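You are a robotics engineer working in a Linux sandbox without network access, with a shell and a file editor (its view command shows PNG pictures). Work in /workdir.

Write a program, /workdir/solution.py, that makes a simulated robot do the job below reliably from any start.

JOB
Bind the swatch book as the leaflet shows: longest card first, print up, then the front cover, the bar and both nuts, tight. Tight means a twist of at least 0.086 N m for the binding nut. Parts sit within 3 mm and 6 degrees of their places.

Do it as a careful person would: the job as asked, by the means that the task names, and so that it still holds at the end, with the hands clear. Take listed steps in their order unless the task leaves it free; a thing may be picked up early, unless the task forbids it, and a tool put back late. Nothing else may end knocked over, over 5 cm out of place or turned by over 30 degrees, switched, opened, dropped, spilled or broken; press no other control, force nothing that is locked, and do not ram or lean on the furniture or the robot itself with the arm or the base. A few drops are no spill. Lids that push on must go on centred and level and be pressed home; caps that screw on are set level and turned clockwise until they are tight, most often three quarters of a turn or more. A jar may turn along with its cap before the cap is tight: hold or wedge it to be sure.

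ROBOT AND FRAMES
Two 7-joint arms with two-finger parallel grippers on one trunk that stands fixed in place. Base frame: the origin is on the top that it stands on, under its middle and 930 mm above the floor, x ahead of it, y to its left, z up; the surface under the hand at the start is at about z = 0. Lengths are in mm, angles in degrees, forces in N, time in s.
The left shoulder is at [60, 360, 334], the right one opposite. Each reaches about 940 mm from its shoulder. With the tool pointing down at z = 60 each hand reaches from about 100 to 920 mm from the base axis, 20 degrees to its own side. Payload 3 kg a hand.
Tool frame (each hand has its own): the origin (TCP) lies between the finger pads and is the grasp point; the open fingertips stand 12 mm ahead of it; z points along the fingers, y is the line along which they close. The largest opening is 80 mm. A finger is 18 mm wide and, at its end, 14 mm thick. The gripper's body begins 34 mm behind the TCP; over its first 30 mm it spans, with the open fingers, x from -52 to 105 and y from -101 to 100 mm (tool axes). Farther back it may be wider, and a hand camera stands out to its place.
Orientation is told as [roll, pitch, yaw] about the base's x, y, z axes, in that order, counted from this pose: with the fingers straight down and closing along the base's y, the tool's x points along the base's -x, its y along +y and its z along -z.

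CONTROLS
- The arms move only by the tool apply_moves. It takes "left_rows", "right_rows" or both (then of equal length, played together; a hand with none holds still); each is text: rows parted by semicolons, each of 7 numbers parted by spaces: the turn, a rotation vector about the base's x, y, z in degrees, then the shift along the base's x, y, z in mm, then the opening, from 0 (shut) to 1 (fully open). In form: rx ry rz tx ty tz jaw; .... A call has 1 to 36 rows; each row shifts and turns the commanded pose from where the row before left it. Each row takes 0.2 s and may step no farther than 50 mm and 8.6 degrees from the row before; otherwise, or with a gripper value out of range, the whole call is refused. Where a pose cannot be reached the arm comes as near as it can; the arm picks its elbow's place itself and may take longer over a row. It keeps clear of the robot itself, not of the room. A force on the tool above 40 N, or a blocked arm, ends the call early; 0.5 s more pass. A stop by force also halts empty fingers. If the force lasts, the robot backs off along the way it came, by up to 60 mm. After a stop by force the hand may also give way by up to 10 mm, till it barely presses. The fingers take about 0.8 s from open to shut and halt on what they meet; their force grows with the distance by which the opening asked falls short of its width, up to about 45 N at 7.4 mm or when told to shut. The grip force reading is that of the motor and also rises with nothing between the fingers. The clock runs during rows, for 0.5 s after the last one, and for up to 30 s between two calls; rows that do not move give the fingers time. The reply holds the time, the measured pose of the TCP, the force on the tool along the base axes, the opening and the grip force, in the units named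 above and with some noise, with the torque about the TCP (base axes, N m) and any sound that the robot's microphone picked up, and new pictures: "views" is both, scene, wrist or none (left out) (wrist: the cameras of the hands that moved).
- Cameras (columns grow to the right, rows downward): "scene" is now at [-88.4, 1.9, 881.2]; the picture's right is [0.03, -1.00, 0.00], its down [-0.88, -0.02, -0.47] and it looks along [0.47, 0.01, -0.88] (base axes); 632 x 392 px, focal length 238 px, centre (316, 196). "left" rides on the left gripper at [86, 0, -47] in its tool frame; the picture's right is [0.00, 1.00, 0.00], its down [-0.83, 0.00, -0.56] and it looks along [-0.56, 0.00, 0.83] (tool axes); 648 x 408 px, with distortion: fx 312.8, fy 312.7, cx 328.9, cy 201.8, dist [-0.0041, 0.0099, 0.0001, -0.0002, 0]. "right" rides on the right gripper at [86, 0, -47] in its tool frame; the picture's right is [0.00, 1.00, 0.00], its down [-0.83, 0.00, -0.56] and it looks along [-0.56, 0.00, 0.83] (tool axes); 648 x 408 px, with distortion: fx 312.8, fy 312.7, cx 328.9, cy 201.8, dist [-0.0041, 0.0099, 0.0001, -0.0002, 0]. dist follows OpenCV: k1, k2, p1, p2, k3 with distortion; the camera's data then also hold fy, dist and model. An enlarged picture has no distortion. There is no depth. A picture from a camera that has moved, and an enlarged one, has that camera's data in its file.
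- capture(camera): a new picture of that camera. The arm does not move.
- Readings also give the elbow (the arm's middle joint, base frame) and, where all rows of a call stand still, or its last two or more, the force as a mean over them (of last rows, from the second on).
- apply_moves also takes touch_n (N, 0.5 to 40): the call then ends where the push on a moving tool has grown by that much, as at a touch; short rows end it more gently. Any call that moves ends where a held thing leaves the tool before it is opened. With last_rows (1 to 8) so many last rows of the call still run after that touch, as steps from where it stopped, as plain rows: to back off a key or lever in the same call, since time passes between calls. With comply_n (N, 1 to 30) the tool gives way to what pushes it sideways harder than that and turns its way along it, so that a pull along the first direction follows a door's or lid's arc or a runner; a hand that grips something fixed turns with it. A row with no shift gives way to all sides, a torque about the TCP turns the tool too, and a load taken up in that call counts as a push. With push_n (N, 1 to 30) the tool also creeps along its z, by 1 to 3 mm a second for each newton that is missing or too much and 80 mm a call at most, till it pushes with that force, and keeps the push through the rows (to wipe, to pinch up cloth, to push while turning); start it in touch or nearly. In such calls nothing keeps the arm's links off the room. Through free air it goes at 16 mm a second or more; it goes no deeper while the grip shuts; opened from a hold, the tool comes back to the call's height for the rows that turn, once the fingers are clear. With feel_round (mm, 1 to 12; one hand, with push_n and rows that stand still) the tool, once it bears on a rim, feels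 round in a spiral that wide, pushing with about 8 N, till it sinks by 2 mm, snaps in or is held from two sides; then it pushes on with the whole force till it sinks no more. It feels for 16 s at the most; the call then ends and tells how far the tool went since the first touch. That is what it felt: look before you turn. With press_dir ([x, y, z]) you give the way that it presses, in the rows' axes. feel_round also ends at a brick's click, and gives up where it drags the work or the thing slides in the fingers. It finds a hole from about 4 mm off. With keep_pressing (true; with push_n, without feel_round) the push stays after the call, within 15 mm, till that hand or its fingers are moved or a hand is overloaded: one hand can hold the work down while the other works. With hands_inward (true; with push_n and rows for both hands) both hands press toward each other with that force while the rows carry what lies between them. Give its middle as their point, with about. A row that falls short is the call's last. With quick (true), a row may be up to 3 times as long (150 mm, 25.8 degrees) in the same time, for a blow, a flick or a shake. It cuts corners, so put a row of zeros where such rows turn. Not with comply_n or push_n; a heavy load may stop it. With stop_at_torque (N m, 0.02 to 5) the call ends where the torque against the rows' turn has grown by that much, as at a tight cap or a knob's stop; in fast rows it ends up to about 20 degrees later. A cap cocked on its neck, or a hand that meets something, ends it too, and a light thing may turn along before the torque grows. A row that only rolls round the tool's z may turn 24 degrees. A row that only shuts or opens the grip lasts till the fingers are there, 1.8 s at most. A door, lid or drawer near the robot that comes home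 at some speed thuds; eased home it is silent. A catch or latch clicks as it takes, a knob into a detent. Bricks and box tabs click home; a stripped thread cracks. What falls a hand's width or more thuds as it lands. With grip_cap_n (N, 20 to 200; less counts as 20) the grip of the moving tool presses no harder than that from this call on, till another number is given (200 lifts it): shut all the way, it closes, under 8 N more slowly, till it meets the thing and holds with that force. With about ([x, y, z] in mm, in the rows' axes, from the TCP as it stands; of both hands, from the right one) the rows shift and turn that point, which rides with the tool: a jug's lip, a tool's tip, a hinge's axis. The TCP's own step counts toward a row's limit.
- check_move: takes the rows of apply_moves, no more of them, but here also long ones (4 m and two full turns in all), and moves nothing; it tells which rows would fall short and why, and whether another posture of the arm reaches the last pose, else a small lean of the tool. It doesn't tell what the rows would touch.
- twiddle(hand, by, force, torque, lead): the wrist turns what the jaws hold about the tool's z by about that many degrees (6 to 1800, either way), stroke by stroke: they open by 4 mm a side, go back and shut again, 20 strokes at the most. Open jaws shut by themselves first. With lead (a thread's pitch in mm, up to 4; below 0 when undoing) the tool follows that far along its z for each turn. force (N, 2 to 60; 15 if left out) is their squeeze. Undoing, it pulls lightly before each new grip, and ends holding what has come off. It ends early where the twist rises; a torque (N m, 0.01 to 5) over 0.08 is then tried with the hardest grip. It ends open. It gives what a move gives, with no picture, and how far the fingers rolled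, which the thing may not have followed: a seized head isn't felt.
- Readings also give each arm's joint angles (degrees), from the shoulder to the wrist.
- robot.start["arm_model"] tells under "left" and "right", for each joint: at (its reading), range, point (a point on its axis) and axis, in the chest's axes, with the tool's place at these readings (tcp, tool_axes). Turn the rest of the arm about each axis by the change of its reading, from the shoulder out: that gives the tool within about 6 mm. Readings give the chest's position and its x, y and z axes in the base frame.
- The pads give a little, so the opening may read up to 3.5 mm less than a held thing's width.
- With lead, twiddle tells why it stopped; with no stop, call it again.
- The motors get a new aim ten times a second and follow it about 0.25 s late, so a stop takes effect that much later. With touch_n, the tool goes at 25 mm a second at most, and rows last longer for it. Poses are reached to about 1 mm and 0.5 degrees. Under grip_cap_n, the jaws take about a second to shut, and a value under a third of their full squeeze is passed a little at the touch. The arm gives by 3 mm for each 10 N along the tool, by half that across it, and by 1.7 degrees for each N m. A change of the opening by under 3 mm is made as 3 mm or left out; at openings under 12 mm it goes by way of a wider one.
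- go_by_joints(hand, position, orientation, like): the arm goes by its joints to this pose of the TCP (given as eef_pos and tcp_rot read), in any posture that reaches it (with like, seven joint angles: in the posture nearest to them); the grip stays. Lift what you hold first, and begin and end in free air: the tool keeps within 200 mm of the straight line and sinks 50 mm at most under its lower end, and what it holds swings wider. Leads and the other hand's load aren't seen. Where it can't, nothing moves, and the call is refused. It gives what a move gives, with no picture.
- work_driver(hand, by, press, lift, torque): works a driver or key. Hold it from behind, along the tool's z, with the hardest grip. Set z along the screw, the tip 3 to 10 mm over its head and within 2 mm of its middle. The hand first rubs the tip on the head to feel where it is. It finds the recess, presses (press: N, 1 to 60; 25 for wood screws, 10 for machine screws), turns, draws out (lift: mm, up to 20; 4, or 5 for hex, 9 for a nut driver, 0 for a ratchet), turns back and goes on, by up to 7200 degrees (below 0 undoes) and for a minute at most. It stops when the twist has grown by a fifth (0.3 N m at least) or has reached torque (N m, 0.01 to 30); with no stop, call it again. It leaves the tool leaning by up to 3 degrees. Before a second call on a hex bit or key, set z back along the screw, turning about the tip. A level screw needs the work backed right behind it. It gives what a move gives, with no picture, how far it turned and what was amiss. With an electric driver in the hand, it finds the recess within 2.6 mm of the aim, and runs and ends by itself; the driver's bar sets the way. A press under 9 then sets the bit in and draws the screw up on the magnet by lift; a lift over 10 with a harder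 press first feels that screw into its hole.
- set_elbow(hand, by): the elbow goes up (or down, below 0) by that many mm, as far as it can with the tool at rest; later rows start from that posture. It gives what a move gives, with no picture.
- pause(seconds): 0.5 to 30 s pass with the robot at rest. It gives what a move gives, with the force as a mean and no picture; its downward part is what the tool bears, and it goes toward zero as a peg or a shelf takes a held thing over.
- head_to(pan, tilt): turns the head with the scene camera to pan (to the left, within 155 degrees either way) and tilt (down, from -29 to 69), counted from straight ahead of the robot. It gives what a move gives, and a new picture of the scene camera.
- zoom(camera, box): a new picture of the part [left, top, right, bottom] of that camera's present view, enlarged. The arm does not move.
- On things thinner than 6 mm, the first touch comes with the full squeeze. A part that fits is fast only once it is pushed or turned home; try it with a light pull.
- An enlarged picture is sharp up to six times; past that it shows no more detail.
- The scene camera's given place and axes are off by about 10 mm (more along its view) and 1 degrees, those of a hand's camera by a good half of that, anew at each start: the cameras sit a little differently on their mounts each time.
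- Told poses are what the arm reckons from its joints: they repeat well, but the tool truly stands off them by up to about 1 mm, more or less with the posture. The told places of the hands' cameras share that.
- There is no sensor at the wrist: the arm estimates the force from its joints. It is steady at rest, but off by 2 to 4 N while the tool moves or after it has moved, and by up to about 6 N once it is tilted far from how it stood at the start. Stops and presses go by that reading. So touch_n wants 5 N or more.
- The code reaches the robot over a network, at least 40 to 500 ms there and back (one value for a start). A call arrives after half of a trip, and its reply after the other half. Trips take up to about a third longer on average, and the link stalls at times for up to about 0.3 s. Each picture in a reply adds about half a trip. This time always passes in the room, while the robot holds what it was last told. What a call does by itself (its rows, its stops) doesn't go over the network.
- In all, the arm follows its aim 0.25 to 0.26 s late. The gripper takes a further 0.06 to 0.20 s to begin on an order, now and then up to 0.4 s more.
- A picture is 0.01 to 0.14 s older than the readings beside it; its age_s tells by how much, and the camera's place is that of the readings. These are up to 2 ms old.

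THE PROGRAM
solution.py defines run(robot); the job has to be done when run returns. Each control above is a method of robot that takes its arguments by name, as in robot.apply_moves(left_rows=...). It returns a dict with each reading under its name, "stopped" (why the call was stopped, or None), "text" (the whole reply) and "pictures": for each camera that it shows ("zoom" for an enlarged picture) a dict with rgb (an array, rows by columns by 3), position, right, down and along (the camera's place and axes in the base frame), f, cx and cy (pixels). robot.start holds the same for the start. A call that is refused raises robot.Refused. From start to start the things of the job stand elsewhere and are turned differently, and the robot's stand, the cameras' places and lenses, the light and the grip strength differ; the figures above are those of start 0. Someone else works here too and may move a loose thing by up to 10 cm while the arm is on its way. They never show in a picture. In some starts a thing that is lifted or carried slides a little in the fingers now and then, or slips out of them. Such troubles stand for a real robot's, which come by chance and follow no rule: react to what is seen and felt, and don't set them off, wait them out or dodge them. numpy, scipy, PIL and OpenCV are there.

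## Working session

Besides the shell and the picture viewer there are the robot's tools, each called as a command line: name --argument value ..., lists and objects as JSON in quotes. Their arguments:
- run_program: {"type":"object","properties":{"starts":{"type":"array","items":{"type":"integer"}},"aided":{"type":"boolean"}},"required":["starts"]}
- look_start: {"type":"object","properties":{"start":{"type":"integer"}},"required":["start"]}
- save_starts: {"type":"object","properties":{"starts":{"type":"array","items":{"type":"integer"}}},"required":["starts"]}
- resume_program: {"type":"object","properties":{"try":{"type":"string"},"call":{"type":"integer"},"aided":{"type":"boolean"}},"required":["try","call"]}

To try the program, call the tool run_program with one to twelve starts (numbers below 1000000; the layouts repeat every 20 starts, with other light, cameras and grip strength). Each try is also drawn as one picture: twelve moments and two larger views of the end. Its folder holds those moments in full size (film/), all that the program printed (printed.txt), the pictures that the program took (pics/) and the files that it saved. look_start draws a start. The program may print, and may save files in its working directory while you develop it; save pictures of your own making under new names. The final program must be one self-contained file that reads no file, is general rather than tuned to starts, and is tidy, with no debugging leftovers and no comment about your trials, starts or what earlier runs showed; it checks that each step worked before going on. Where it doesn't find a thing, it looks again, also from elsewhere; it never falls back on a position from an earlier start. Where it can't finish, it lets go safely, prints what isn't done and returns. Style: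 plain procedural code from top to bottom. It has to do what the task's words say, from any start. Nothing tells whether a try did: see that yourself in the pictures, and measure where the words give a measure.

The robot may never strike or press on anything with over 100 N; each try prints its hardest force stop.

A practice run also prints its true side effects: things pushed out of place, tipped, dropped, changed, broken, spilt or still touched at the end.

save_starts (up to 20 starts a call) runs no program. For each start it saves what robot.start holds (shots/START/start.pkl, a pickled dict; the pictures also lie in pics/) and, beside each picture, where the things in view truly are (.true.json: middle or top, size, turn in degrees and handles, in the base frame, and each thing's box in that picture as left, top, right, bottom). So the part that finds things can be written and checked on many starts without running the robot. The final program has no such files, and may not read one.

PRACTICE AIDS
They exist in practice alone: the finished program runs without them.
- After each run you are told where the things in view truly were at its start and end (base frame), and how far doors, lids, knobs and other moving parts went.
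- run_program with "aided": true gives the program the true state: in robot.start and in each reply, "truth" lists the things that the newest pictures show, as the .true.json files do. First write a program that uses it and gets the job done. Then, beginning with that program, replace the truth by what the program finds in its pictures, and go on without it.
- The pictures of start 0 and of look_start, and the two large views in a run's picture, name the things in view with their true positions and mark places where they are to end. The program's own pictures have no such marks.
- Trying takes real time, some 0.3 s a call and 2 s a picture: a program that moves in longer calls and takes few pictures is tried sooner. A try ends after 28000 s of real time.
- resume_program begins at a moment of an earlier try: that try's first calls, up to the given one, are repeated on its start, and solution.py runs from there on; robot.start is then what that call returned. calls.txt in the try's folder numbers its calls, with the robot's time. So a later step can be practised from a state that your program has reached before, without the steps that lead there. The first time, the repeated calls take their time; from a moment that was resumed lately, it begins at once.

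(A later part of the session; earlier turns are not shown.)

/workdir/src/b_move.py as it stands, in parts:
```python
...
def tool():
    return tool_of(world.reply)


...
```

run_program --starts '[71,72,75,78,61,56]' --aided true

```text
start 71: the program ran to its end; ended at 341 s after 187 calls; force stops 0; side effects: none; picture: runs/019_start71/film.png
truly, at the start (base frame, mm): back cover middle [325.0, -95.0, 34.0], turned -90.0 degrees; red sample card middle [435.0, -207.0, 21.0], turned -90.0 degrees; blue sample card middle [310.0, 95.0, 21.0], turned -90.0 degrees; green sample card middle [305.0, -285.0, 21.0], turned -90.0 degrees; white sample card middle [450.0, 17.0, 21.0], turned -90.0 degrees; purple sample card middle [295.0, 17.0, 21.0], turned -90.0 degrees; orange sample card middle [460.0, -285.0, 21.0], turned -90.0 degrees; yellow sample card middle [465.0, 95.0, 21.0], turned -90.0 degrees; front cover middle [280.0, -207.0, 21.0], turned -90.0 degrees; binding bar middle [450.0, -95.0, 15.0], turned 0.0 degrees; binding nut middle [495.0, -80.0, 17.0], turned -157.0 degrees; binding nut middle [491.0, -125.0, 17.0], turned -16.0 degrees; swatch book leaflet middle [676.0, -88.0, 133.0], turned -91.0 degrees; outsize tag pack middle [390.0, -400.0, 18.0], turned 174.0 degrees; sponge middle [510.0, -410.0, 16.0]; rubber stamp middle [280.0, -390.0, 39.0], turned -90.0 degrees
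truly, at the end (base frame, mm): back cover middle [325.0, -96.0, 34.0], turned -90.0 degrees; red sample card middle [330.0, -95.0, 16.0], turned -90.0 degrees; blue sample card middle [335.0, -96.0, 19.0], turned -90.0 degrees; green sample card middle [339.0, -96.0, 22.0], turned -90.0 degrees; white sample card middle [345.0, -96.0, 25.0], turned -90.0 degrees; purple sample card middle [350.0, -95.0, 28.0], turned -91.0 degrees; orange sample card middle [355.0, -95.0, 31.0], turned -90.0 degrees; yellow sample card middle [397.0, -28.0, 13.0], turned -90.0 degrees; front cover middle [279.0, -207.0, 21.0], turned -90.0 degrees; binding bar middle [449.0, -95.0, 15.0], turned 0.0 degrees; binding nut middle [494.0, -80.0, 17.0], turned -157.0 degrees; binding nut middle [490.0, -125.0, 17.0], turned -15.0 degrees; beige work board middle [374.0, -95.0, 10.0], turned -90.0 degrees; swatch book leaflet middle [676.0, -88.0, 133.0], turned -91.0 degrees; printed sheet middle [555.0, 439.0, 118.0], its own corners [[750.0, 245.0, 118.0], [659.0, 693.0, 118.0], [360.0, 632.0, 118.0], [451.0, 184.0, 118.0]], 100% lying open; printed sheet middle [555.0, 435.0, 118.0], its own corners [[748.0, 240.0, 118.0], [661.0, 689.0, 118.0], [362.0, 631.0, 118.0], [449.0, 182.0, 118.0]], 100% lying open
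Not done: yellow card, front cover, bar, outer nut, inner nut
calls 187 time 340.8

start 72: the program ran to its end; ended at 391 s after 239 calls; force stops 0; side effects: none; picture: runs/019_start72/film.png
truly, at the start (base frame, mm): back cover middle [325.0, -95.0, 34.0], turned -90.0 degrees; red sample card middle [435.0, -207.0, 21.0], turned -90.0 degrees; blue sample card middle [310.0, 95.0, 21.0], turned -90.0 degrees; green sample card middle [305.0, -285.0, 21.0], turned -90.0 degrees; white sample card middle [450.0, 17.0, 21.0], turned -90.0 degrees; purple sample card middle [295.0, 17.0, 21.0], turned -90.0 degrees; orange sample card middle [460.0, -285.0, 21.0], turned -90.0 degrees; yellow sample card middle [465.0, 95.0, 21.0], turned -90.0 degrees; front cover middle [280.0, -207.0, 21.0], turned -90.0 degrees; binding bar middle [450.0, -95.0, 15.0], turned 0.0 degrees; binding nut middle [505.0, -67.0, 17.0], turned -90.0 degrees; binding nut middle [505.0, -123.0, 17.0], turned -90.0 degrees; swatch book leaflet middle [680.0, -124.0, 133.0], turned -93.0 degrees; sponge middle [510.0, -410.0, 16.0]; outsize tag pack middle [390.0, -400.0, 18.0], turned 174.0 degrees; gram scale middle [360.0, -550.0, 9.0], turned -90.0 degrees
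truly, at the end (base frame, mm): back cover middle [325.0, -95.0, 34.0], turned -90.0 degrees; red sample card middle [330.0, -95.0, 16.0], turned -90.0 degrees; blue sample card middle [335.0, -95.0, 19.0], turned -90.0 degrees; green sample card middle [340.0, -95.0, 22.0], turned -90.0 degrees; white sample card middle [345.0, -95.0, 25.0], turned -90.0 degrees; purple sample card middle [350.0, -94.0, 28.0], turned -90.0 degrees; orange sample card middle [355.0, -94.0, 31.0], turned -90.0 degrees; yellow sample card middle [360.0, -95.0, 34.0], turned -90.0 degrees; front cover middle [365.0, -95.0, 37.0], turned -90.0 degrees; binding bar middle [372.0, -94.0, 42.0], turned -90.0 degrees; binding nut middle [348.0, -95.0, 58.0], turned -90.0 degrees; binding nut middle [396.0, -95.0, 58.0], turned -90.0 degrees; beige work board middle [375.0, -95.0, 10.0], turned -90.0 degrees; printed sheet middle [555.0, 439.0, 118.0], its own corners [[750.0, 245.0, 118.0], [659.0, 693.0, 118.0], [360.0, 632.0, 118.0], [451.0, 185.0, 118.0]], 100% lying open; printed sheet middle [555.0, 436.0, 118.0], its own corners [[748.0, 241.0, 118.0], [661.0, 689.0, 118.0], [361.0, 631.0, 118.0], [449.0, 182.0, 118.0]], 100% lying open; printed sheet middle [555.0, 432.0, 117.0], its own corners [[750.0, 238.0, 117.0], [659.0, 686.0, 117.0], [360.0, 626.0, 117.0], [451.0, 178.0, 117.0]], 100% lying open
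The book is bound and both nuts are tight.
calls 239 time 391.2

start 75: the program ran to its end; ended at 203 s after 103 calls; force stops 1, the hardest at 40 N; side effects: none; picture: runs/019_start75/film.png
truly, at the start (base frame, mm): back cover middle [325.0, -95.0, 34.0], turned -90.0 degrees; red sample card middle [435.0, -207.0, 21.0], turned -90.0 degrees; blue sample card middle [310.0, 95.0, 21.0], turned -90.0 degrees; green sample card middle [305.0, -285.0, 21.0], turned -90.0 degrees; white sample card middle [450.0, 17.0, 21.0], turned -90.0 degrees; purple sample card middle [295.0, 17.0, 21.0], turned -90.0 degrees; orange sample card middle [460.0, -285.0, 21.0], turned -90.0 degrees; yellow sample card middle [465.0, 95.0, 21.0], turned -90.0 degrees; front cover middle [280.0, -207.0, 21.0], turned -90.0 degrees; binding bar middle [447.0, -107.0, 15.0], turned 175.0 degrees; binding nut middle [505.0, -123.0, 17.0], turned -90.0 degrees; sponge middle [510.0, -410.0, 16.0]; outsize tag pack middle [390.0, -400.0, 18.0], turned 174.0 degrees; gram scale middle [360.0, -550.0, 9.0], turned -90.0 degrees; swatch book leaflet middle [675.0, -95.0, 133.0], turned -91.0 degrees; job card middle [670.0, -420.0, 0.0], its own corners [[708.0, -483.0, 0.0], [708.0, -356.0, 0.0], [632.0, -356.0, 0.0], [632.0, -483.0, 0.0]], 100% lying open
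truly, at the end (base frame, mm): back cover middle [325.0, -95.0, 34.0], turned -90.0 degrees; red sample card middle [330.0, -95.0, 17.0], turned -90.0 degrees; blue sample card middle [297.0, -33.0, 13.0], turned -90.0 degrees; green sample card middle [305.0, -285.0, 21.0], turned -90.0 degrees; white sample card middle [450.0, 17.0, 21.0], turned -90.0 degrees; purple sample card middle [291.0, 19.0, 21.0], turned -88.0 degrees; yellow sample card middle [465.0, 95.0, 21.0], turned -90.0 degrees; front cover middle [280.0, -207.0, 21.0], turned -90.0 degrees; beige work board middle [375.0, -95.0, 10.0], turned -90.0 degrees; printed sheet middle [555.0, 439.0, 118.0], its own corners [[750.0, 245.0, 118.0], [659.0, 693.0, 118.0], [360.0, 632.0, 118.0], [451.0, 185.0, 118.0]], 100% lying open; printed sheet middle [555.0, 436.0, 118.0], its own corners [[748.0, 241.0, 118.0], [661.0, 689.0, 118.0], [361.0, 631.0, 118.0], [449.0, 182.0, 118.0]], 100% lying open; printed sheet middle [555.0, 432.0, 117.0], its own corners [[750.0, 238.0, 117.0], [659.0, 686.0, 117.0], [360.0, 626.0, 117.0], [451.0, 178.0, 117.0]], 100% lying open; printed sheet middle [555.0, 429.0, 117.0], its own corners [[749.0, 234.0, 117.0], [660.0, 683.0, 117.0], [361.0, 624.0, 117.0], [450.0, 175.0, 117.0]], 100% lying open; printed sheet middle [555.0, 426.0, 116.0], its own corners [[751.0, 233.0, 116.0], [658.0, 680.0, 116.0], [359.0, 619.0, 116.0], [452.0, 171.0, 116.0]], 100% lying open; printed sheet middle [555.0, 422.0, 116.0], its own corners [[749.0, 228.0, 116.0], [660.0, 676.0, 116.0], [361.0, 617.0, 116.0], [450.0, 169.0, 116.0]], 100% lying open; printed sheet middle [555.0, 419.0, 115.0], its own corners [[748.0, 224.0, 115.0], [661.0, 673.0, 115.0], [361.0, 614.0, 115.0], [449.0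, 166.0, 115.0]], 100% lying open
Not done: blue card, green card, white card, purple card, orange card, yellow card, front cover, bar, outer nut, inner nut
calls 103 time 202.8

start 78: the program ran to its end; ended at 114 s after 60 calls; force stops 0; side effects: none; picture: runs/019_start78/film.png
truly, at the start (base frame, mm): back cover middle [325.0, 105.0, 34.0], turned -90.0 degrees; red sample card middle [435.0, -7.0, 21.0], turned -90.0 degrees; blue sample card middle [310.0, 295.0, 21.0], turned -90.0 degrees; green sample card middle [305.0, -85.0, 21.0], turned -90.0 degrees; white sample card middle [450.0, 217.0, 21.0], turned -90.0 degrees; purple sample card middle [295.0, 217.0, 21.0], turned -90.0 degrees; orange sample card middle [460.0, -85.0, 21.0], turned -90.0 degrees; yellow sample card middle [465.0, 295.0, 21.0], turned -90.0 degrees; front cover middle [280.0, -7.0, 21.0], turned -90.0 degrees; binding bar middle [450.0, 105.0, 15.0], turned 0.0 degrees; binding nut middle [505.0, 133.0, 17.0], turned -90.0 degrees; binding nut middle [492.0, 94.0, 17.0], turned -84.0 degrees; printed sheet middle [555.0, 609.0, 113.0], its own corners [[751.0, 416.0, 113.0], [658.0, 864.0, 113.0], [359.0, 802.0, 113.0], [452.0, 354.0, 113.0]], 100% lying open; printed sheet middle [555.0, 612.0, 114.0], its own corners [[749.0, 418.0, 114.0], [660.0, 866.0, 114.0], [361.0, 807.0, 114.0], [450.0, 359.0, 114.0]], 100% lying open; printed sheet middle [555.0, 616.0, 115.0], its own corners [[750.0, 422.0, 115.0], [659.0, 870.0, 114.0], [360.0, 810.0, 114.0], [451.0, 362.0, 114.0]], 100% lying open; printed sheet bundle middle [556.0, 609.0, 102.0], turned 101.0 degrees
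truly, at the end (base frame, mm): back cover middle [325.0, 105.0, 34.0], turned -90.0 degrees; red sample card middle [333.0, 93.0, 38.0], turned -90.0 degrees; blue sample card middle [310.0, 295.0, 21.0], turned -90.0 degrees; green sample card middle [305.0, -85.0, 21.0], turned -90.0 degrees; white sample card middle [450.0, 217.0, 21.0], turned -90.0 degrees; purple sample card middle [295.0, 217.0, 21.0], turned -90.0 degrees; orange sample card middle [460.0, -85.0, 21.0], turned -90.0 degrees; yellow sample card middle [465.0, 295.0, 21.0], turned -90.0 degrees; front cover middle [280.0, -7.0, 21.0], turned -90.0 degrees; binding bar middle [450.0, 105.0, 15.0], turned 0.0 degrees; binding nut middle [505.0, 133.0, 17.0], turned -90.0 degrees; binding nut middle [492.0, 94.0, 17.0], turned -84.0 degrees; printed sheet middle [555.0, 609.0, 113.0], its own corners [[751.0, 416.0, 113.0], [658.0, 864.0, 113.0], [359.0, 802.0, 113.0], [452.0, 354.0, 113.0]], 100% lying open; printed sheet middle [555.0, 612.0, 114.0], its own corners [[749.0, 418.0, 114.0], [660.0, 866.0, 114.0], [361.0, 807.0, 114.0], [450.0, 359.0, 114.0]], 100% lying open; printed sheet middle [555.0, 616.0, 115.0], its own corners [[750.0, 422.0, 115.0], [659.0, 870.0, 114.0], [360.0, 810.0, 114.0], [451.0, 362.0, 114.0]], 100% lying open; printed sheet middle [555.0, 619.0, 115.0], its own corners [[748.0, 424.0, 115.0], [661.0, 872.0, 115.0], [362.0, 814.0, 115.0], [449.0, 365.0, 115.0]], 100% lying open
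Not done: red card, blue card, green card, white card, purple card, orange card, yellow card, front cover, bar, outer nut, inner nut
calls 60 time 114.0

start 61: the program ran to its end; ended at 229 s after 113 calls; force stops 0; side effects: none; picture: runs/019_start61/film.png
truly, at the start (base frame, mm): back cover middle [325.0, -45.0, 34.0], turned -90.0 degrees; red sample card middle [435.0, -157.0, 21.0], turned -90.0 degrees; blue sample card middle [310.0, 145.0, 21.0], turned -90.0 degrees; green sample card middle [305.0, -235.0, 21.0], turned -90.0 degrees; white sample card middle [450.0, 67.0, 21.0], turned -90.0 degrees; purple sample card middle [295.0, 67.0, 21.0], turned -90.0 degrees; orange sample card middle [460.0, -235.0, 21.0], turned -90.0 degrees; yellow sample card middle [465.0, 145.0, 21.0], turned -90.0 degrees; front cover middle [280.0, -157.0, 21.0], turned -90.0 degrees; binding bar middle [450.0, -45.0, 15.0], turned 0.0 degrees; binding nut middle [505.0, -17.0, 17.0], turned -90.0 degrees; binding nut middle [505.0, -73.0, 17.0], turned -90.0 degrees; sponge middle [510.0, -360.0, 16.0]; outsize tag pack middle [390.0, -350.0, 18.0], turned 174.0 degrees; printed sheet middle [555.0, 459.0, 113.0], its own corners [[750.0, 266.0, 113.0], [658.0, 714.0, 113.0], [359.0, 652.0, 113.0], [452.0, 205.0, 113.0]], 100% lying open; printed sheet middle [555.0, 463.0, 114.0], its own corners [[749.0, 268.0, 114.0], [660.0, 716.0, 114.0], [361.0, 657.0, 114.0], [450.0, 209.0, 114.0]], 100% lying open
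truly, at the end (base frame, mm): back cover middle [325.0, -45.0, 34.0], turned -90.0 degrees; red sample card middle [331.0, -46.0, 17.0], turned -89.0 degrees; blue sample card middle [336.0, -45.0, 20.0], turned -90.0 degrees; green sample card middle [323.0, -118.0, 19.0], turned -94.0 degrees; white sample card middle [450.0, 67.0, 21.0], turned -90.0 degrees; purple sample card middle [295.0, 67.0, 21.0], turned -90.0 degrees; yellow sample card middle [465.0, 145.0, 21.0], turned -90.0 degrees; front cover middle [279.0, -152.0, 21.0], turned -94.0 degrees; binding nut middle [505.0, -17.0, 17.0], turned -90.0 degrees; binding nut middle [505.0, -73.0, 17.0], turned -90.0 degrees; beige work board middle [375.0, -45.0, 10.0], turned -90.0 degrees; printed sheet middle [555.0, 489.0, 118.0], its own corners [[750.0, 295.0, 118.0], [659.0, 743.0, 118.0], [360.0, 682.0, 118.0], [451.0, 235.0, 118.0]], 100% lying open; printed sheet middle [555.0, 486.0, 118.0], its own corners [[748.0, 291.0, 118.0], [661.0, 739.0, 118.0], [361.0, 681.0, 118.0], [449.0, 232.0, 118.0]], 100% lying open; printed sheet middle [555.0, 482.0, 117.0], its own corners [[750.0, 288.0, 117.0], [659.0, 736.0, 117.0], [360.0, 676.0, 117.0], [451.0, 228.0, 117.0]], 100% lying open; printed sheet middle [555.0, 479.0, 117.0], its own corners [[749.0, 284.0, 117.0], [660.0, 733.0, 117.0], [361.0, 674.0, 117.0], [450.0, 225.0, 117.0]], 100% lying open; printed sheet middle [555.0, 476.0, 116.0], its own corners [[751.0, 283.0, 116.0], [658.0, 730.0, 116.0], [359.0, 669.0, 116.0], [452.0, 221.0, 116.0]], 100% lying open
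Not done: green card, white card, purple card, orange card, yellow card, front cover, bar, outer nut, inner nut
calls 113 time 229.2

start 56: the program ran to its end; ended at 767 s after 447 calls; force stops 0; side effects: none; picture: runs/019_start56/film.png
truly, at the start (base frame, mm): back cover middle [325.0, -45.0, 34.0], turned -90.0 degrees; red sample card middle [435.0, -157.0, 21.0], turned -90.0 degrees; blue sample card middle [310.0, 145.0, 21.0], turned -90.0 degrees; green sample card middle [305.0, -235.0, 21.0], turned -90.0 degrees; white sample card middle [450.0, 67.0, 21.0], turned -90.0 degrees; purple sample card middle [295.0, 67.0, 21.0], turned -90.0 degrees; orange sample card middle [460.0, -235.0, 21.0], turned -90.0 degrees; yellow sample card middle [465.0, 145.0, 21.0], turned -90.0 degrees; front cover middle [280.0, -157.0, 21.0], turned -90.0 degrees; binding bar middle [450.0, -45.0, 15.0], turned 0.0 degrees; binding nut middle [524.0, -20.0, 17.0], turned -90.0 degrees; binding nut middle [505.0, -73.0, 17.0], turned -90.0 degrees; sponge middle [510.0, -360.0, 16.0]; outsize tag pack middle [390.0, -350.0, 18.0], turned 174.0 degrees; printed sheet middle [555.0, 459.0, 113.0], its own corners [[751.0, 266.0, 113.0], [658.0, 714.0, 113.0], [359.0, 652.0, 113.0], [452.0, 204.0, 113.0]], 100% lying open; printed sheet middle [555.0, 462.0, 114.0], its own corners [[749.0, 268.0, 114.0], [660.0, 716.0, 114.0], [361.0, 657.0, 114.0], [450.0, 209.0, 114.0]], 100% lying open
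truly, at the end (base frame, mm): back cover middle [325.0, -45.0, 34.0], turned -90.0 degrees; red sample card middle [331.0, -46.0, 16.0], turned -90.0 degrees; blue sample card middle [336.0, -45.0, 19.0], turned -90.0 degrees; green sample card middle [340.0, -45.0, 22.0], turned -90.0 degrees; white sample card middle [346.0, -45.0, 25.0], turned -90.0 degrees; purple sample card middle [351.0, -45.0, 28.0], turned -90.0 degrees; orange sample card middle [356.0, -46.0, 31.0], turned -90.0 degrees; yellow sample card middle [361.0, -46.0, 34.0], turned -89.0 degrees; front cover middle [365.0, -45.0, 37.0], turned -89.0 degrees; binding bar middle [373.0, -45.0, 42.0], turned 90.0 degrees; binding nut middle [524.0, -20.0, 17.0], turned -90.0 degrees; binding nut middle [396.0, -45.0, 52.0], turned -90.0 degrees; beige work board middle [375.0, -45.0, 10.0], turned -90.0 degrees; printed sheet middle [555.0, 489.0, 118.0], its own corners [[750.0, 295.0, 118.0], [659.0, 743.0, 118.0], [360.0, 682.0, 118.0], [451.0, 234.0, 118.0]], 100% lying open; printed sheet middle [555.0, 485.0, 118.0], its own corners [[748.0, 290.0, 118.0], [661.0, 739.0, 118.0], [362.0, 681.0, 118.0], [449.0, 232.0, 118.0]], 100% lying open; printed sheet middle [555.0, 482.0, 117.0], its own corners [[750.0, 288.0, 117.0], [659.0, 736.0, 117.0], [360.0, 676.0, 117.0], [451.0, 228.0, 117.0]], 100% lying open
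Not done: outer nut, inner nut
calls 447 time 767.2
```

```bash
cd /workdir && for s in 71 75; do echo "== $s"; awk '/^DROP /{c++} {print c": "$0}' runs/019_start$s/trace.txt | sed -E 's/stopped in row . .right hand.: the force on the tool.*/STOP/; s/apply_m //; s/\{.views.: .wrist.\}/LOOK/; s/\{.touch_n.: 8.0\}/T/' | grep -E 'DROP|=====' | cut -c1-150; done; echo; tail -45 runs/019_start71/trace.txt | sed -E 's/stopped in row . .right hand.: the force on the tool.*/STOP/; s/apply_m //; s/\{.views.: .wrist.\}/LOOK/; s/\{.touch_n.: 8.0\}/T/' | cut -c1-190
```

```text
== 71
:     place =========== red card True book [371.5 -95.4  15. ] [ 0.   0.  -0.2] (0.9s)
:     place =========== blue card True book [371.5 -95.4  15. ] [ 0.   0.  -0.2] (0.9s)
:     place =========== green card True book [371.1 -95.4  15. ] [ 0.   0.  -0.2] (0.9s)
:     place =========== white card True book [371.2 -95.4  15. ] [ 0.   0.  -0.2] (0.9s)
:     place =========== purple card True book [371.2 -95.4  15. ] [ 0.   0.  -0.2] (0.7s)
1: DROP orange card carry 2 7
1: DROPPED T[410.0, -194.0, 19.0] -89.0 6
1:     place =========== orange card True book [372.  -96.1  15. ] [ 0.   0.  -0.2] (2.3s)
2: DROP yellow card carry 3 7
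2: DROPPED T[397.0, -28.0, 13.0] -90.0 0
2:     place =========== yellow card False book [372.  -96.1  15. ] [ 0.   0.  -0.2] (4.7s)
== 75
:     place =========== red card True book [372.  -94.9  15. ] [ 0.  0. -0.] (0.9s)
1: DROP blue card carry 3 6
1: DROPPED T[325.0, -22.0, 19.0] -90.0 16
1:     place =========== blue card False book [372.  -94.9  15. ] [ 0.  0. -0.] (8.4s)

#163 298.9 1 LOOK [419.5, -27.9, 86.6] [0.1, 19.8, 0.0] F [1.3, 0.8, -1.5] w 60.0  
    track yellow card [397.2 -27.8  13. ] [-0.  -0.4  0.1] T[397.0, -28.0, 13.0] -90.0 0 (0.0s)
    choose_grip [10.  0. 10.] [ 0. 20.  0.] (0.1s)
#164 302.6 2 T [418.6, -27.2, 29.8] [0.2, 19.6, 0.3] F [1.2, 0.8, 0.1] w 60.0 STOP
#165 303.8 1 T [418.9, -26.7, 29.4] [0.4, 19.5, 0.5] F [2.0, -0.3, 2.7] w 60.0 STOP
#166 304.7 1 LOOK [419.2, -27.7, 29.9] [-0.2, 19.5, 0.3] F [1.7, 0.2, 1.6] w 60.0  
    track yellow card [397.2 -27.8  13.5] [-0.  -0.5  0.2] T[397.0, -28.0, 13.0] -90.0 0 (0.0s)
    choose_grip [10.  0. 10.] [ 0. 20.  0.] (0.1s)
#167 306.5 4  [418.8, -27.3, 86.0] [-0.2, 19.5, 0.3] F [0.8, 0.3, -0.6] w 60.0  
#168 307.4 1 LOOK [418.8, -27.3, 85.9] [-0.2, 19.5, 0.3] F [0.8, 0.4, -0.5] w 60.0  
    track yellow card [397.3 -27.8  13. ] [-0.  -0.4  0.2] T[397.0, -28.0, 13.0] -90.0 0 (0.0s)
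    choose_grip [10.  0. 10.] [ 0. 20.  0.] (0.1s)
#169 311.1 2 T [419.1, -27.4, 29.3] [0.3, 19.6, 0.1] F [1.6, 0.2, -0.1] w 60.0 STOP
#170 312.3 1 T [419.1, -27.4, 29.2] [0.6, 19.5, 0.3] F [2.6, 0.9, 0.4] w 60.0 STOP
#171 313.2 1 LOOK [419.1, -27.5, 29.3] [0.5, 19.5, 0.2] F [2.4, 0.8, 0.3] w 60.0  
    track yellow card [397.  -27.5  13.3] [-0.  -0.5  0.1] T[397.0, -28.0, 13.0] -90.0 0 (0.0s)
    choose_grip [10.  0. 10.] [ 0. 20.  0.] (0.1s)
#172 315.0 4  [419.1, -28.0, 87.0] [-0.3, 19.7, -0.1] F [1.1, 0.3, -1.8] w 60.0  
#173 315.9 1 LOOK [419.0, -28.0, 86.9] [-0.3, 19.7, 0.0] F [1.2, 0.3, -1.7] w 60.0  
    track yellow card [397.1 -27.9  13.2] [-0.  -0.5  0.1] T[397.0, -28.0, 13.0] -90.0 0 (0.0s)
    choose_grip [10.  0. 10.] [ 0. 20.  0.] (0.1s)
#174 319.5 2 T [419.1, -27.8, 29.8] [-0.2, 19.7, 0.1] F [1.5, 0.6, -0.8] w 60.0 STOP
#175 320.8 1 T [419.6, -27.7, 29.3] [0.3, 19.7, 0.2] F [1.5, 0.9, 0.6] w 59.8 STOP
#176 321.6 1 LOOK [419.6, -27.7, 29.3] [0.3, 19.7, 0.2] F [1.5, 1.0, 0.3] w 60.0  
    track yellow card [397.1 -27.7  13.4] [-0.  -0.5  0.1] T[397.0, -28.0, 13.0] -90.0 0 (0.0s)
    choose_grip [10.  0. 10.] [ 0. 20.  0.] (0.1s)
#177 323.4 4  [419.1, -28.3, 87.3] [-0.1, 19.5, 0.0] F [0.4, 0.6, -0.8] w 60.0  
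#178 324.3 1 LOOK [417.9, -28.2, 87.4] [-0.1, 19.5, 0.0] F [0.7, 0.8, -0.6] w 60.0  
    track yellow card [397.  -27.7  13.1] [-0.  -0.5  0.1] T[397.0, -28.0, 13.0] -90.0 0 (0.0s)
    choose_grip [10.  0. 10.] [ 0. 20.  0.] (0.1s)
#179 327.5 2 T [419.4, -27.5, 41.4] [-0.1, 19.5, 0.0] F [0.9, 0.4, 0.4] w 60.0 STOP
#180 329.2 1 T [419.7, -27.7, 29.5] [-0.1, 19.5, 0.0] F [2.3, 1.2, 1.3] w 60.0 STOP
#181 330.1 1 LOOK [419.6, -27.7, 29.6] [-0.1, 19.5, 0.0] F [1.9, 1.3, 0.8] w 60.0  
    track yellow card [397.2 -27.9  13.4] [-0.  -0.6  0.1] T[397.0, -28.0, 13.0] -90.0 0 (0.0s)
    choose_grip [10.  0. 10.] [ 0. 20.  0.] (0.1s)
#182 331.9 4  [417.6, -28.1, 87.1] [-0.1, 19.5, 0.0] F [2.2, 0.3, -0.3] w 60.0  
#183 332.8 1 LOOK [417.8, -28.1, 87.1] [-0.1, 19.5, 0.0] F [2.3, 0.3, -0.3] w 60.0  
    track yellow card [397.1 -27.9  12.9] [-0.  -0.6  0.1] T[397.0, -28.0, 13.0] -90.0 0 (0.0s)
    choose_grip [10.  0. 10.] [ 0. 20.  0.] (0.1s)
#184 336.5 2 T [419.4, -27.2, 29.5] [0.2, 19.4, 0.2] F [1.0, 1.5, -0.1] w 60.0 STOP
#185 337.7 1 T [419.9, -27.0, 29.4] [0.2, 19.5, 0.2] F [1.6, 1.6, -0.3] w 60.0 STOP
#186 338.6 1 LOOK [419.1, -27.0, 29.6] [0.1, 19.4, 0.1] F [2.3, 1.1, -0.2] w 60.0  
    track yellow card [396.9 -27.6  13.4] [ 0.  -0.6  0.2] T[397.0, -28.0, 13.0] -90.0 0 (0.0s)
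    place =========== yellow card False book [372.  -96.1  15. ] [ 0.   0.  -0.2] (4.7s)
#187 340.8 6  [419.1, -27.7, 249.5] [0.1, 19.4, 0.1] F [0.4, 0.9, -0.6] w 60.0  
```

```bash
cd /workdir && cat dev/rp.py
```

```text
"""offline helpers on logged tries"""
import sys,pickle,time,os,re
os.system("cd /workdir; cat src/a_head.py src/b_move.py > /tmp/sol.py"); sys.path.insert(0,"/tmp")
from sol import *
import sol
np.set_printoptions(precision=2,suppress=True,linewidth=200)
def load(run):
    d=pickle.load(open(f'/workdir/runs/{run}/log.pkl','rb'))
    w=d['world']; world.mount=w['mount']; world.zone=w['zone']; world.tall=w['tall']
    world.back,world.parts=make_kit(); world.back.pose=w['back'].pose
    world.board=np.array(BOARD_COLOUR); [vw(d,n) for n in (3,9)]
    return d
def rep(d,n):
    r=dict(d['log'][n-1][2]); pic=dict(r['pictures']['right']); pic['rgb']=cv2.imdecode(pic['rgb'],1); r['pictures']={'right':pic}; return r
def vw(d,n):
    r=rep(d,n); v=make_view(r); v.rgb=r['pictures']['right']['rgb']; v.truth=r.get('truth',[]); v.n=n; return v
def part_named(n): return next(p for p in [world.back]+world.parts if p.name.startswith(n))
def true_pose(v,p,near=None):
    n=p.name.replace(' card',' sample card')
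    ts=[t for t in v.truth if t['name']==n or (p.kind in('nut','bar') and p.kind in t['name'])]
    if not ts: return None
    t=ts[0] if near is None else min(ts,key=lambda t:norm(np.array(t['centre'][:2])-near[:2]))
    return pose(np.array(t['centre'])+(0,0,p.thick/2),(0,0,0 if p.kind=='nut' else t['yaw']+90))@inv(middle_of(p))
PAL=np.uint8([(170,160,140),(60,55,50),(110,90,80),(200,150,90),(150,110,0),(130,140,170),(0,0,0),(255,0,0),(0,60,255),(0,200,0),(255,255,255),(160,0,220),(255,130,0),(255,255,0)])
def overlay(v,p=None,frame=None,k=1.5,reach=3,labels=False):
    rgb=PAL[v.labels]*v.clear[...,None] if labels else v.rgb
    im=cv2.resize(np.ascontiguousarray(rgb[...,::-1]),None,fx=k,fy=k,interpolation=cv2.INTER_CUBIC)
    if frame is not None:
        t=trace_edges(v,p,frame,reach)
        for q in project(v,carry(frame,t.points)): cv2.circle(im,tuple(np.round((q+.5)*k-.5).astype(int)),1,(255,255,0),-1)
        for q in t.pixels: cv2.circle(im,tuple(np.round((q+.5)*k-.5).astype(int)),1,(0,0,255),-1)
    cv2.putText(im,f'#{v.n}',(3,18),0,.6,(0,255,255),2)
    return im
def sheet(ims,cols,out='/tmp/m.png'):
    while len(ims)%cols: ims.append(0*ims[0])
    cv2.imwrite(out,np.vstack([np.hstack(ims[i:i+cols]) for i in range(0,len(ims),cols)]))
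def gap(one, other):
    step = inv(one) @ other
    return norm(step[:3, 3]), norm(turn_of(step))
```

```bash
cd /workdir && cat > dev/ct.sh <<'EOF'
#!/bin/bash
# compact trace
sed -E 's/stopped in row . .right hand.: the force on the tool.*/STOP/; s/apply_m //; s/\{.views.: .wrist.\}/LOOK/; s/\{.touch_n.: 8.0\}/T/; s/ \([0-9.]+s\)$//; s/ +/ /g' "$@" | cut -c1-170
EOF
chmod +x dev/ct.sh; ls runs; grep -l -E 'leaves|left the|slipped|no longer' runs/*/trace.txt; grep -h -o -E 'stopped.*' runs/01[5-6]*/trace.txt | sed -E 's/[0-9.]+/N/g' | sort | uniq -c | sort -rn | head; grep -n -E 'measure_held None' runs/*/trace.txt | head -30
```

```text
002_start7
003_start0
004_start0
005_start0
006_start0
007_start0
008_start0
009_start0
010_start0
011_start0
011_start15
011_start18
011_start5
011_start7
011_start9
012_start21
012_start22
012_start23
012_start24
012_start27
012_start29
012_start31
012_start32
012_start34
012_start35
012_start36
012_start38
013_start40
014_start40
015_start41
015_start42
015_start43
015_start44
016_start45
016_start46
016_start47
016_start48
016_start49
016_start50
016_start51
016_start52
017_start52
018_start18
018_start45
018_start48
018_start52
019_start56
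019_start61
019_start71
019_start72
019_start75
019_start78
runs/016_start50/trace.txt
     79 stopped in row N (right hand): the force on the tool changed by as much as was asked; the commanded pose now l 
      3 stopped in row N (right hand): it sank and bears again, or is held from two sides; the commanded pose is now t ['the right tool went since the first touch: [-N, N, -N]']
      2 stopped in row N (right hand): it sank and bears again, or is held from two sides; the commanded pose is now t ['the right tool went since the first touch: [N, -N, -N]']
      2 stopped in row N (right hand): it sank and bears again, or is held from two sides; the commanded pose is now t ['the right tool went since the first touch: [-N, -N, -N]']
      1 stopped in row N (right hand): the held thing left the tool; the commanded pose is now the measured one 
      1 stopped in row N (right hand): it sank and bears again, or is held from two sides; the commanded pose is now t ['the right tool went since the first touch: [N, N, N]']
      1 stopped in row N (right hand): it sank and bears again, or is held from two sides; the commanded pose is now t ['the right tool went since the first touch: [-N, -N, N]']
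runs/015_start43/trace.txt:124:    measure_held None (0.1s)
runs/015_start43/trace.txt:158:    measure_held None (0.1s)
runs/015_start43/trace.txt:176:    measure_held None (0.1s)
runs/015_start43/trace.txt:194:    measure_held None (0.1s)
runs/015_start43/trace.txt:212:    measure_held None (0.1s)
runs/015_start43/trace.txt:230:    measure_held None (0.1s)
runs/016_start50/trace.txt:93:    measure_held None (0.0s)
runs/019_start56/trace.txt:121:    measure_held None (0.0s)
runs/019_start56/trace.txt:256:    measure_held None (0.0s)
runs/019_start56/trace.txt:498:    measure_held None (0.0s)
runs/019_start56/trace.txt:549:    measure_held None (0.0s)
runs/019_start61/trace.txt:97:    measure_held None (0.0s)
runs/019_start71/trace.txt:173:    measure_held None (0.0s)
runs/019_start71/trace.txt:222:    measure_held None (0.0s)
runs/019_start72/trace.txt:45:    measure_held None (0.0s)
runs/019_start72/trace.txt:232:    measure_held None (0.0s)
runs/019_start72/trace.txt:284:    measure_held None (0.0s)
runs/019_start72/trace.txt:356:    measure_held None (0.0s)
runs/019_start75/trace.txt:70:    measure_held None (0.0s)
runs/019_start78/trace.txt:45:    measure_held None (0.0s)
```

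View /workdir/runs/019_start75/film.png

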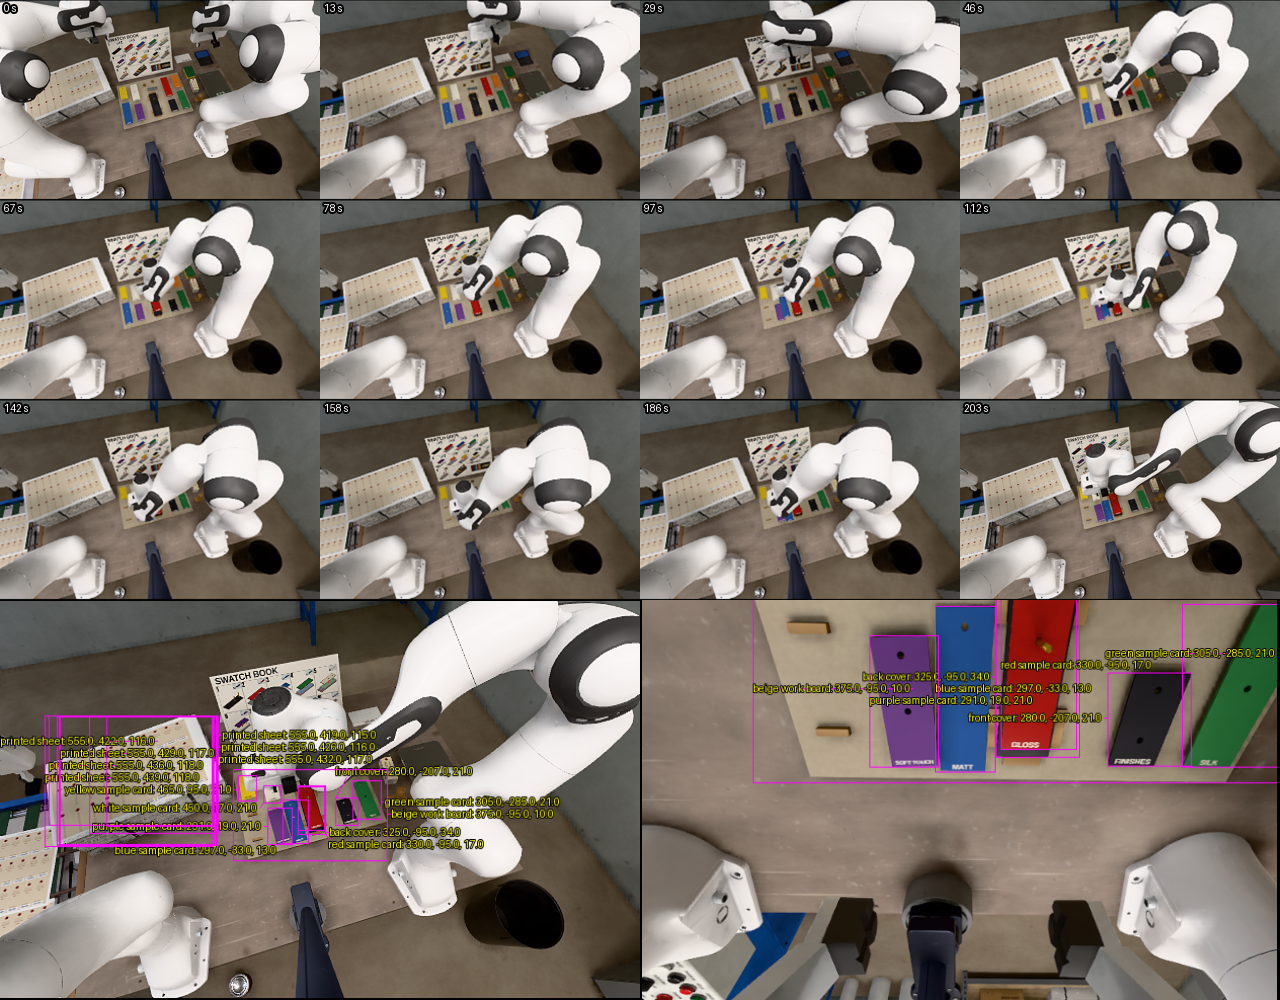

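```bash
cd /workdir && sed -n 84,100p runs/016_start50/trace.txt | dev/ct.sh; echo; echo == 75; sed -n 66,140p runs/019_start75/trace.txt | dev/ct.sh
```

```text
 track green card [ 305.1 -185.1 22.4] [0. 0. 0.4] T[305.0, -185.0, 21.0] -90.0 0
 choose_grip [10. 0. 4.] [ 0. -0. 0.]
#57 107.2 2 T [346.5, -185.2, 26.0] [-0.2, 0.1, 0.3] F [0.0, 0.6, 2.2] w 60.2 
#58 108.2 1 LOOK [346.5, -185.1, 26.2] [-0.1, 0.1, 0.3] F [0.1, 0.6, 2.2] w 60.2 
 track green card [ 305.3 -184.8 21.9] [0. 0.1 0.4] T[305.0, -185.0, 21.0] -90.0 0
#59 110.3 1 {'grip_cap_n': 20} [346.4, -185.1, 26.0] [-0.2, 0.0, 0.7] F [0.4, 0.9, 2.5] w 47.4 
#60 112.0 2 T [346.5, -185.1, 49.1] [-0.2, 0.1, 0.7] F [0.7, 0.4, 1.3] w 31.7 stopped in row 1 (right hand): the held thing left the tool; the commanded pose is now the m
#61 113.8 1 T [346.6, -185.1, 75.4] [-0.3, -0.1, 0.5] F [-0.2, -0.9, -0.5] w 0.0 
#62 114.8 1 LOOK [346.7, -185.1, 75.4] [-0.3, -0.1, 0.5] F [-0.1, -0.9, -0.6] w 0.0 
 measure_held None
#63 116.5 1 [346.7, -185.1, 75.4] [-0.3, -0.1, 0.5] F [-0.2, -0.9, -0.6] w 59.5 
 choose_grip [10. 0. 4.] [ 0. -0. 0.]
#64 117.9 3 [347.2, -184.5, 90.2] [0.3, 0.3, 0.6] F [-0.2, -1.4, 0.0] w 59.5 
#65 118.8 1 LOOK [347.3, -184.5, 90.2] [0.3, 0.2, 0.6] F [0.0, -1.3, 0.1] w 59.5 
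 track green card [ 305.9 -185.6 22.3] [0. 0. 1.4] T[306.0, -186.0, 21.0] -89.0 0
 choose_grip [10. 0. 4.] [ 0. -0. 0.]
#66 122.3 2 T [347.8, -184.2, 26.1] [-0.2, 0.0, 1.5] F [0.7, 0.6, 0.5] w 59.5 

== 75
#49 93.3 5 [381.2, -95.4, 76.0] [-0.1, -0.2, 0.4] F [0.7, 2.0, -0.5] w 56.4 
#50 95.1 1 LOOK [381.3, -95.3, 75.7] [-0.3, -0.2, 0.3] F [1.4, 1.0, -0.7] w 28.4 
DROPPED T[325.0, -22.0, 19.0] -90.0 16
#51 97.0 1 LOOK [381.3, -95.3, 75.7] [-0.3, -0.2, 0.3] F [1.4, 1.0, -0.7] w 0.0 
 measure_held None
#52 98.7 1 [381.3, -95.3, 75.6] [-0.3, -0.2, 0.3] F [1.1, 1.1, -0.5] w 60.3 
 choose_grip [10. 0. 8.3] [ 0. -0. 0.]
#53 100.1 3 [382.6, -94.7, 94.5] [-0.3, -0.2, 0.3] F [-2.4, 1.0, -1.6] w 60.3 
#54 101.1 1 LOOK [382.6, -94.6, 94.5] [-0.3, -0.2, 0.3] F [-2.4, 1.1, -1.6] w 60.3 
 track blue card None T[325.0, -22.0, 19.0] -90.0 16
 hunt blue card [321.7 -10.9 11.5] [ -3. 14.6 168.3] T[325.0, -22.0, 19.0] -90.0 16
 choose_grip [-83.2 0. 6.4] [ 0. -0. 180.]
#55 103.5 3 [363.2, -20.0, 93.8] [3.5, -14.9, -11.8] F [-1.1, -1.2, -0.3] w 60.3 
#56 104.4 1 LOOK [363.0, -20.0, 93.8] [3.6, -14.8, -11.7] F [-1.0, -0.7, -0.4] w 60.3 
 track blue card None T[325.0, -22.0, 19.0] -90.0 16
 hunt blue card [353.7 -30.9 -1.9] [ -16.4 0.3 -179.7] T[325.0, -22.0, 19.0] -90.0 16
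 choose_grip [10. 0. 10.] [ 0. -0. 0.]
#57 111.8 27 [306.2, -34.9, 84.1] [-16.6, 0.3, -180.0] F [1.4, 0.3, 2.2] w 60.3 
#58 112.8 1 LOOK [306.3, -34.9, 84.3] [-16.5, 0.3, -180.0] F [1.4, 0.3, 2.1] w 60.3 
 track blue card None T[325.0, -22.0, 19.0] -90.0 16
 hunt blue card [325.3 -22.3 21.1] [19.9 -0. 0.3] T[325.0, -22.0, 19.0] -90.0 16
#59 121.1 31 [326.3, -95.6, 359.7] [0.1, 15.4, 0.1] F [-0.6, 0.7, -0.2] w 60.3 
#60 122.0 1 LOOK [326.4, -95.5, 359.8] [0.1, 15.3, 0.4] F [-0.4, 0.7, -0.1] w 60.3 
 choose_grip [10. 0. 4.] [ 0. -0. 0.]
#61 125.5 11 [373.2, -20.2, 90.5] [-0.3, -0.2, -0.2] F [-0.5, 0.4, 0.5] w 60.3 
#62 126.5 1 LOOK [372.9, -20.4, 90.3] [-0.3, -0.2, -0.1] F [-0.7, 0.2, 0.1] w 60.3 
 track blue card None T[297.0, -33.0, 13.0] -90.0 0
 hunt blue card [296.8 -33. 14.2] [ 0. -0.1 0.1] T[297.0, -33.0, 13.0] -90.0 0
 choose_grip [-20.8 0. 10. ] [ 0. -0. 180.]
#63 133.1 23 [313.6, -31.2, 88.4] [0.3, 0.2, -179.9] F [-0.6, 1.1, -0.6] w 60.3 
#64 134.0 1 LOOK [313.3, -31.2, 88.3] [0.2, 0.3, 180.0] F [-1.5, 1.6, -1.1] w 60.3 
 track blue card [296.5 -33. 14.5] [-0. -0. 0.] T[297.0, -33.0, 13.0] -90.0 0
 choose_grip [-20.8 0. 10. ] [ 0. -0. 180.]
#65 137.6 2 T [312.8, -33.5, 34.7] [0.1, 0.2, 180.0] F [-1.6, -0.8, 2.0] w 60.2 STOP
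#66 138.7 1 T [312.8, -33.3, 34.7] [0.0, 0.2, 180.0] F [0.0, -0.3, -0.8] w 60.3 STOP
#67 139.6 1 LOOK [312.8, -33.3, 34.7] [0.0, 0.3, 180.0] F [-0.1, -0.5, -0.4] w 60.3 
 track blue card [296.3 -33. 14.3] [-0. 0.1 0.1] T[297.0, -33.0, 13.0] -90.0 0
 choose_grip [-41.6 0. 10. ] [ 0. -0. 180.]
#68 141.5 4 [291.8, -32.8, 88.5] [-0.1, -0.2, -180.0] F [1.1, -0.2, -2.2] w 60.3 
#69 142.4 1 LOOK [291.9, -32.8, 88.4] [-0.1, -0.2, -180.0] F [1.0, -0.1, -2.1] w 60.3 
 track blue card [296.3 -32.9 14.3] [-0. 0. 0.1] T[297.0, -33.0, 13.0] -90.0 0
 choose_grip [-41.6 0. 10. ] [ 0. -0. 180.]
#70 146.0 2 T [291.6, -32.5, 34.4] [-0.2, -0.2, 180.0] F [-1.1, 0.4, -0.5] w 60.2 STOP
#71 147.2 1 T [291.6, -32.2, 34.4] [-0.2, -0.2, -180.0] F [-0.4, 0.9, 0.7] w 60.2 STOP
#72 148.1 1 LOOK [291.6, -32.2, 34.4] [-0.1, -0.2, -180.0] F [-0.1, 1.0, 0.3] w 60.3 
 track blue card [296.3 -32.7 14.1] [-0. 0.1 0. ] T[297.0, -33.0, 13.0] -90.0 0
 choose_grip [-62.4 0. 10. ] [ 0. -0. 180.]
#73 149.9 4 [271.0, -33.4, 88.0] [0.1, 0.3, 179.9] F [-0.8, -0.1, 0.8] w 60.3 
#74 150.9 1 LOOK [271.1, -33.4, 88.0] [0.1, 0.2, 179.9] F [-0.8, 0.2, 0.6] w 60.3 
 track blue card [296.2 -32.8 14. ] [-0. 0.1 0.1] T[297.0, -33.0, 13.0] -90.0 0
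 choose_grip [-62.4 0. 10. ] [ 0. -0. 180.]
#75 154.5 2 T [271.4, -33.1, 34.5] [-0.1, -0.3, -179.6] F [-1.6, 0.1, 1.5] w 60.2 STOP
#76 155.6 1 T [271.3, -32.8, 34.5] [-0.1, -0.2, -179.6] F [-2.2, -1.5, 1.5] w 60.2 STOP
#77 156.6 1 LOOK [271.3, -32.8, 34.5] [0.0, -0.2, -179.6] F [-1.9, -1.6, 1.5] w 60.3 
 track blue card [296.2 -33. 14. ] [-0.1 0.1 -0. ] T[297.0, -33.0, 13.0] -90.0 0
 choose_grip [-83.2 0. 10. ] [ 0. -0. 180.]
#78 158.4 4 [249.8, -33.0, 87.9] [-0.1, -0.2, 179.8] F [0.8, 1.7, -0.1] w 60.3 
#79 159.4 1 LOOK [249.9, -32.9, 87.9] [-0.1, -0.3, 179.9] F [0.9, 1.9, -0.2] w 60.3 
 track blue card [296.2 -32.8 13.8] [-0. 0.2 0.1] T[297.0, -33.0, 13.0] -90.0 0
 choose_grip [-83.2 0. 10. ] [ 0. -0. 180.]
#80 162.9 2 T [249.9, -32.5, 34.5] [0.0, 0.2, 179.9] F [-1.0, -0.4, 1.9] w 60.2 STOP
#81 164.1 1 T [250.0, -32.4, 34.6] [0.0, 0.2, 180.0] F [-1.0, 0.2, 0.4] w 60.2 STOP
#82 165.0 1 LOOK [249.9, -33.3, 34.6] [0.1, 0.2, 180.0] F [-1.6, 0.7, -1.1] w 60.2 
 track blue card [296.5 -32.7 14. ] [-0. 0.2 0.1] T[297.0, -33.0, 13.0] -90.0 0
 choose_grip [-104. 0. 10.] [ 0. -0. 180.]
#83 166.8 4 [228.6, -32.8, 87.9] [0.4, -0.4, 179.9] F [0.0, -0.1, -0.9] w 60.3 
#84 167.8 1 LOOK [228.9, -32.7, 88.0] [0.3, -0.5, 179.9] F [0.0, 0.1, -0.8] w 60.3 
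 track blue card [296.5 -32.9 13.9] [-0. 0.3 0. ] T[297.0, -33.0, 13.0] -90.0 0
 choose_grip [-104. 0. 10.] [ 0. -0. 180.]
#85 171.7 2 T [229.4, -32.0, 27.7] [-0.1, -0.4, -179.6] F [-1.6, 1.1, 2.6] w 60.3 STOP
#86 173.0 1 T [229.6, -32.2, 27.5] [-0.4, 0.1, 180.0] F [-0.2, -1.1, 0.8] w 60.2 STOP
#87 173.9 1 LOOK [229.0, -33.2, 27.5] [0.0, 0.0, -179.5] F [-1.2, 0.8, 0.1] w 60.3 
 track blue card [296.3 -32.9 14. ] [-0.1 0.3 -0.1] T[297.0, -33.0, 13.0] -90.0 0
 choose_grip [-104. 0. 10.] [ 0. 20. 180.]
#88 176.2 6 [230.0, -31.9, 88.0] [-0.2, 19.5, 179.8] F [-0.5, 0.1, 1.1] w 60.3 
```

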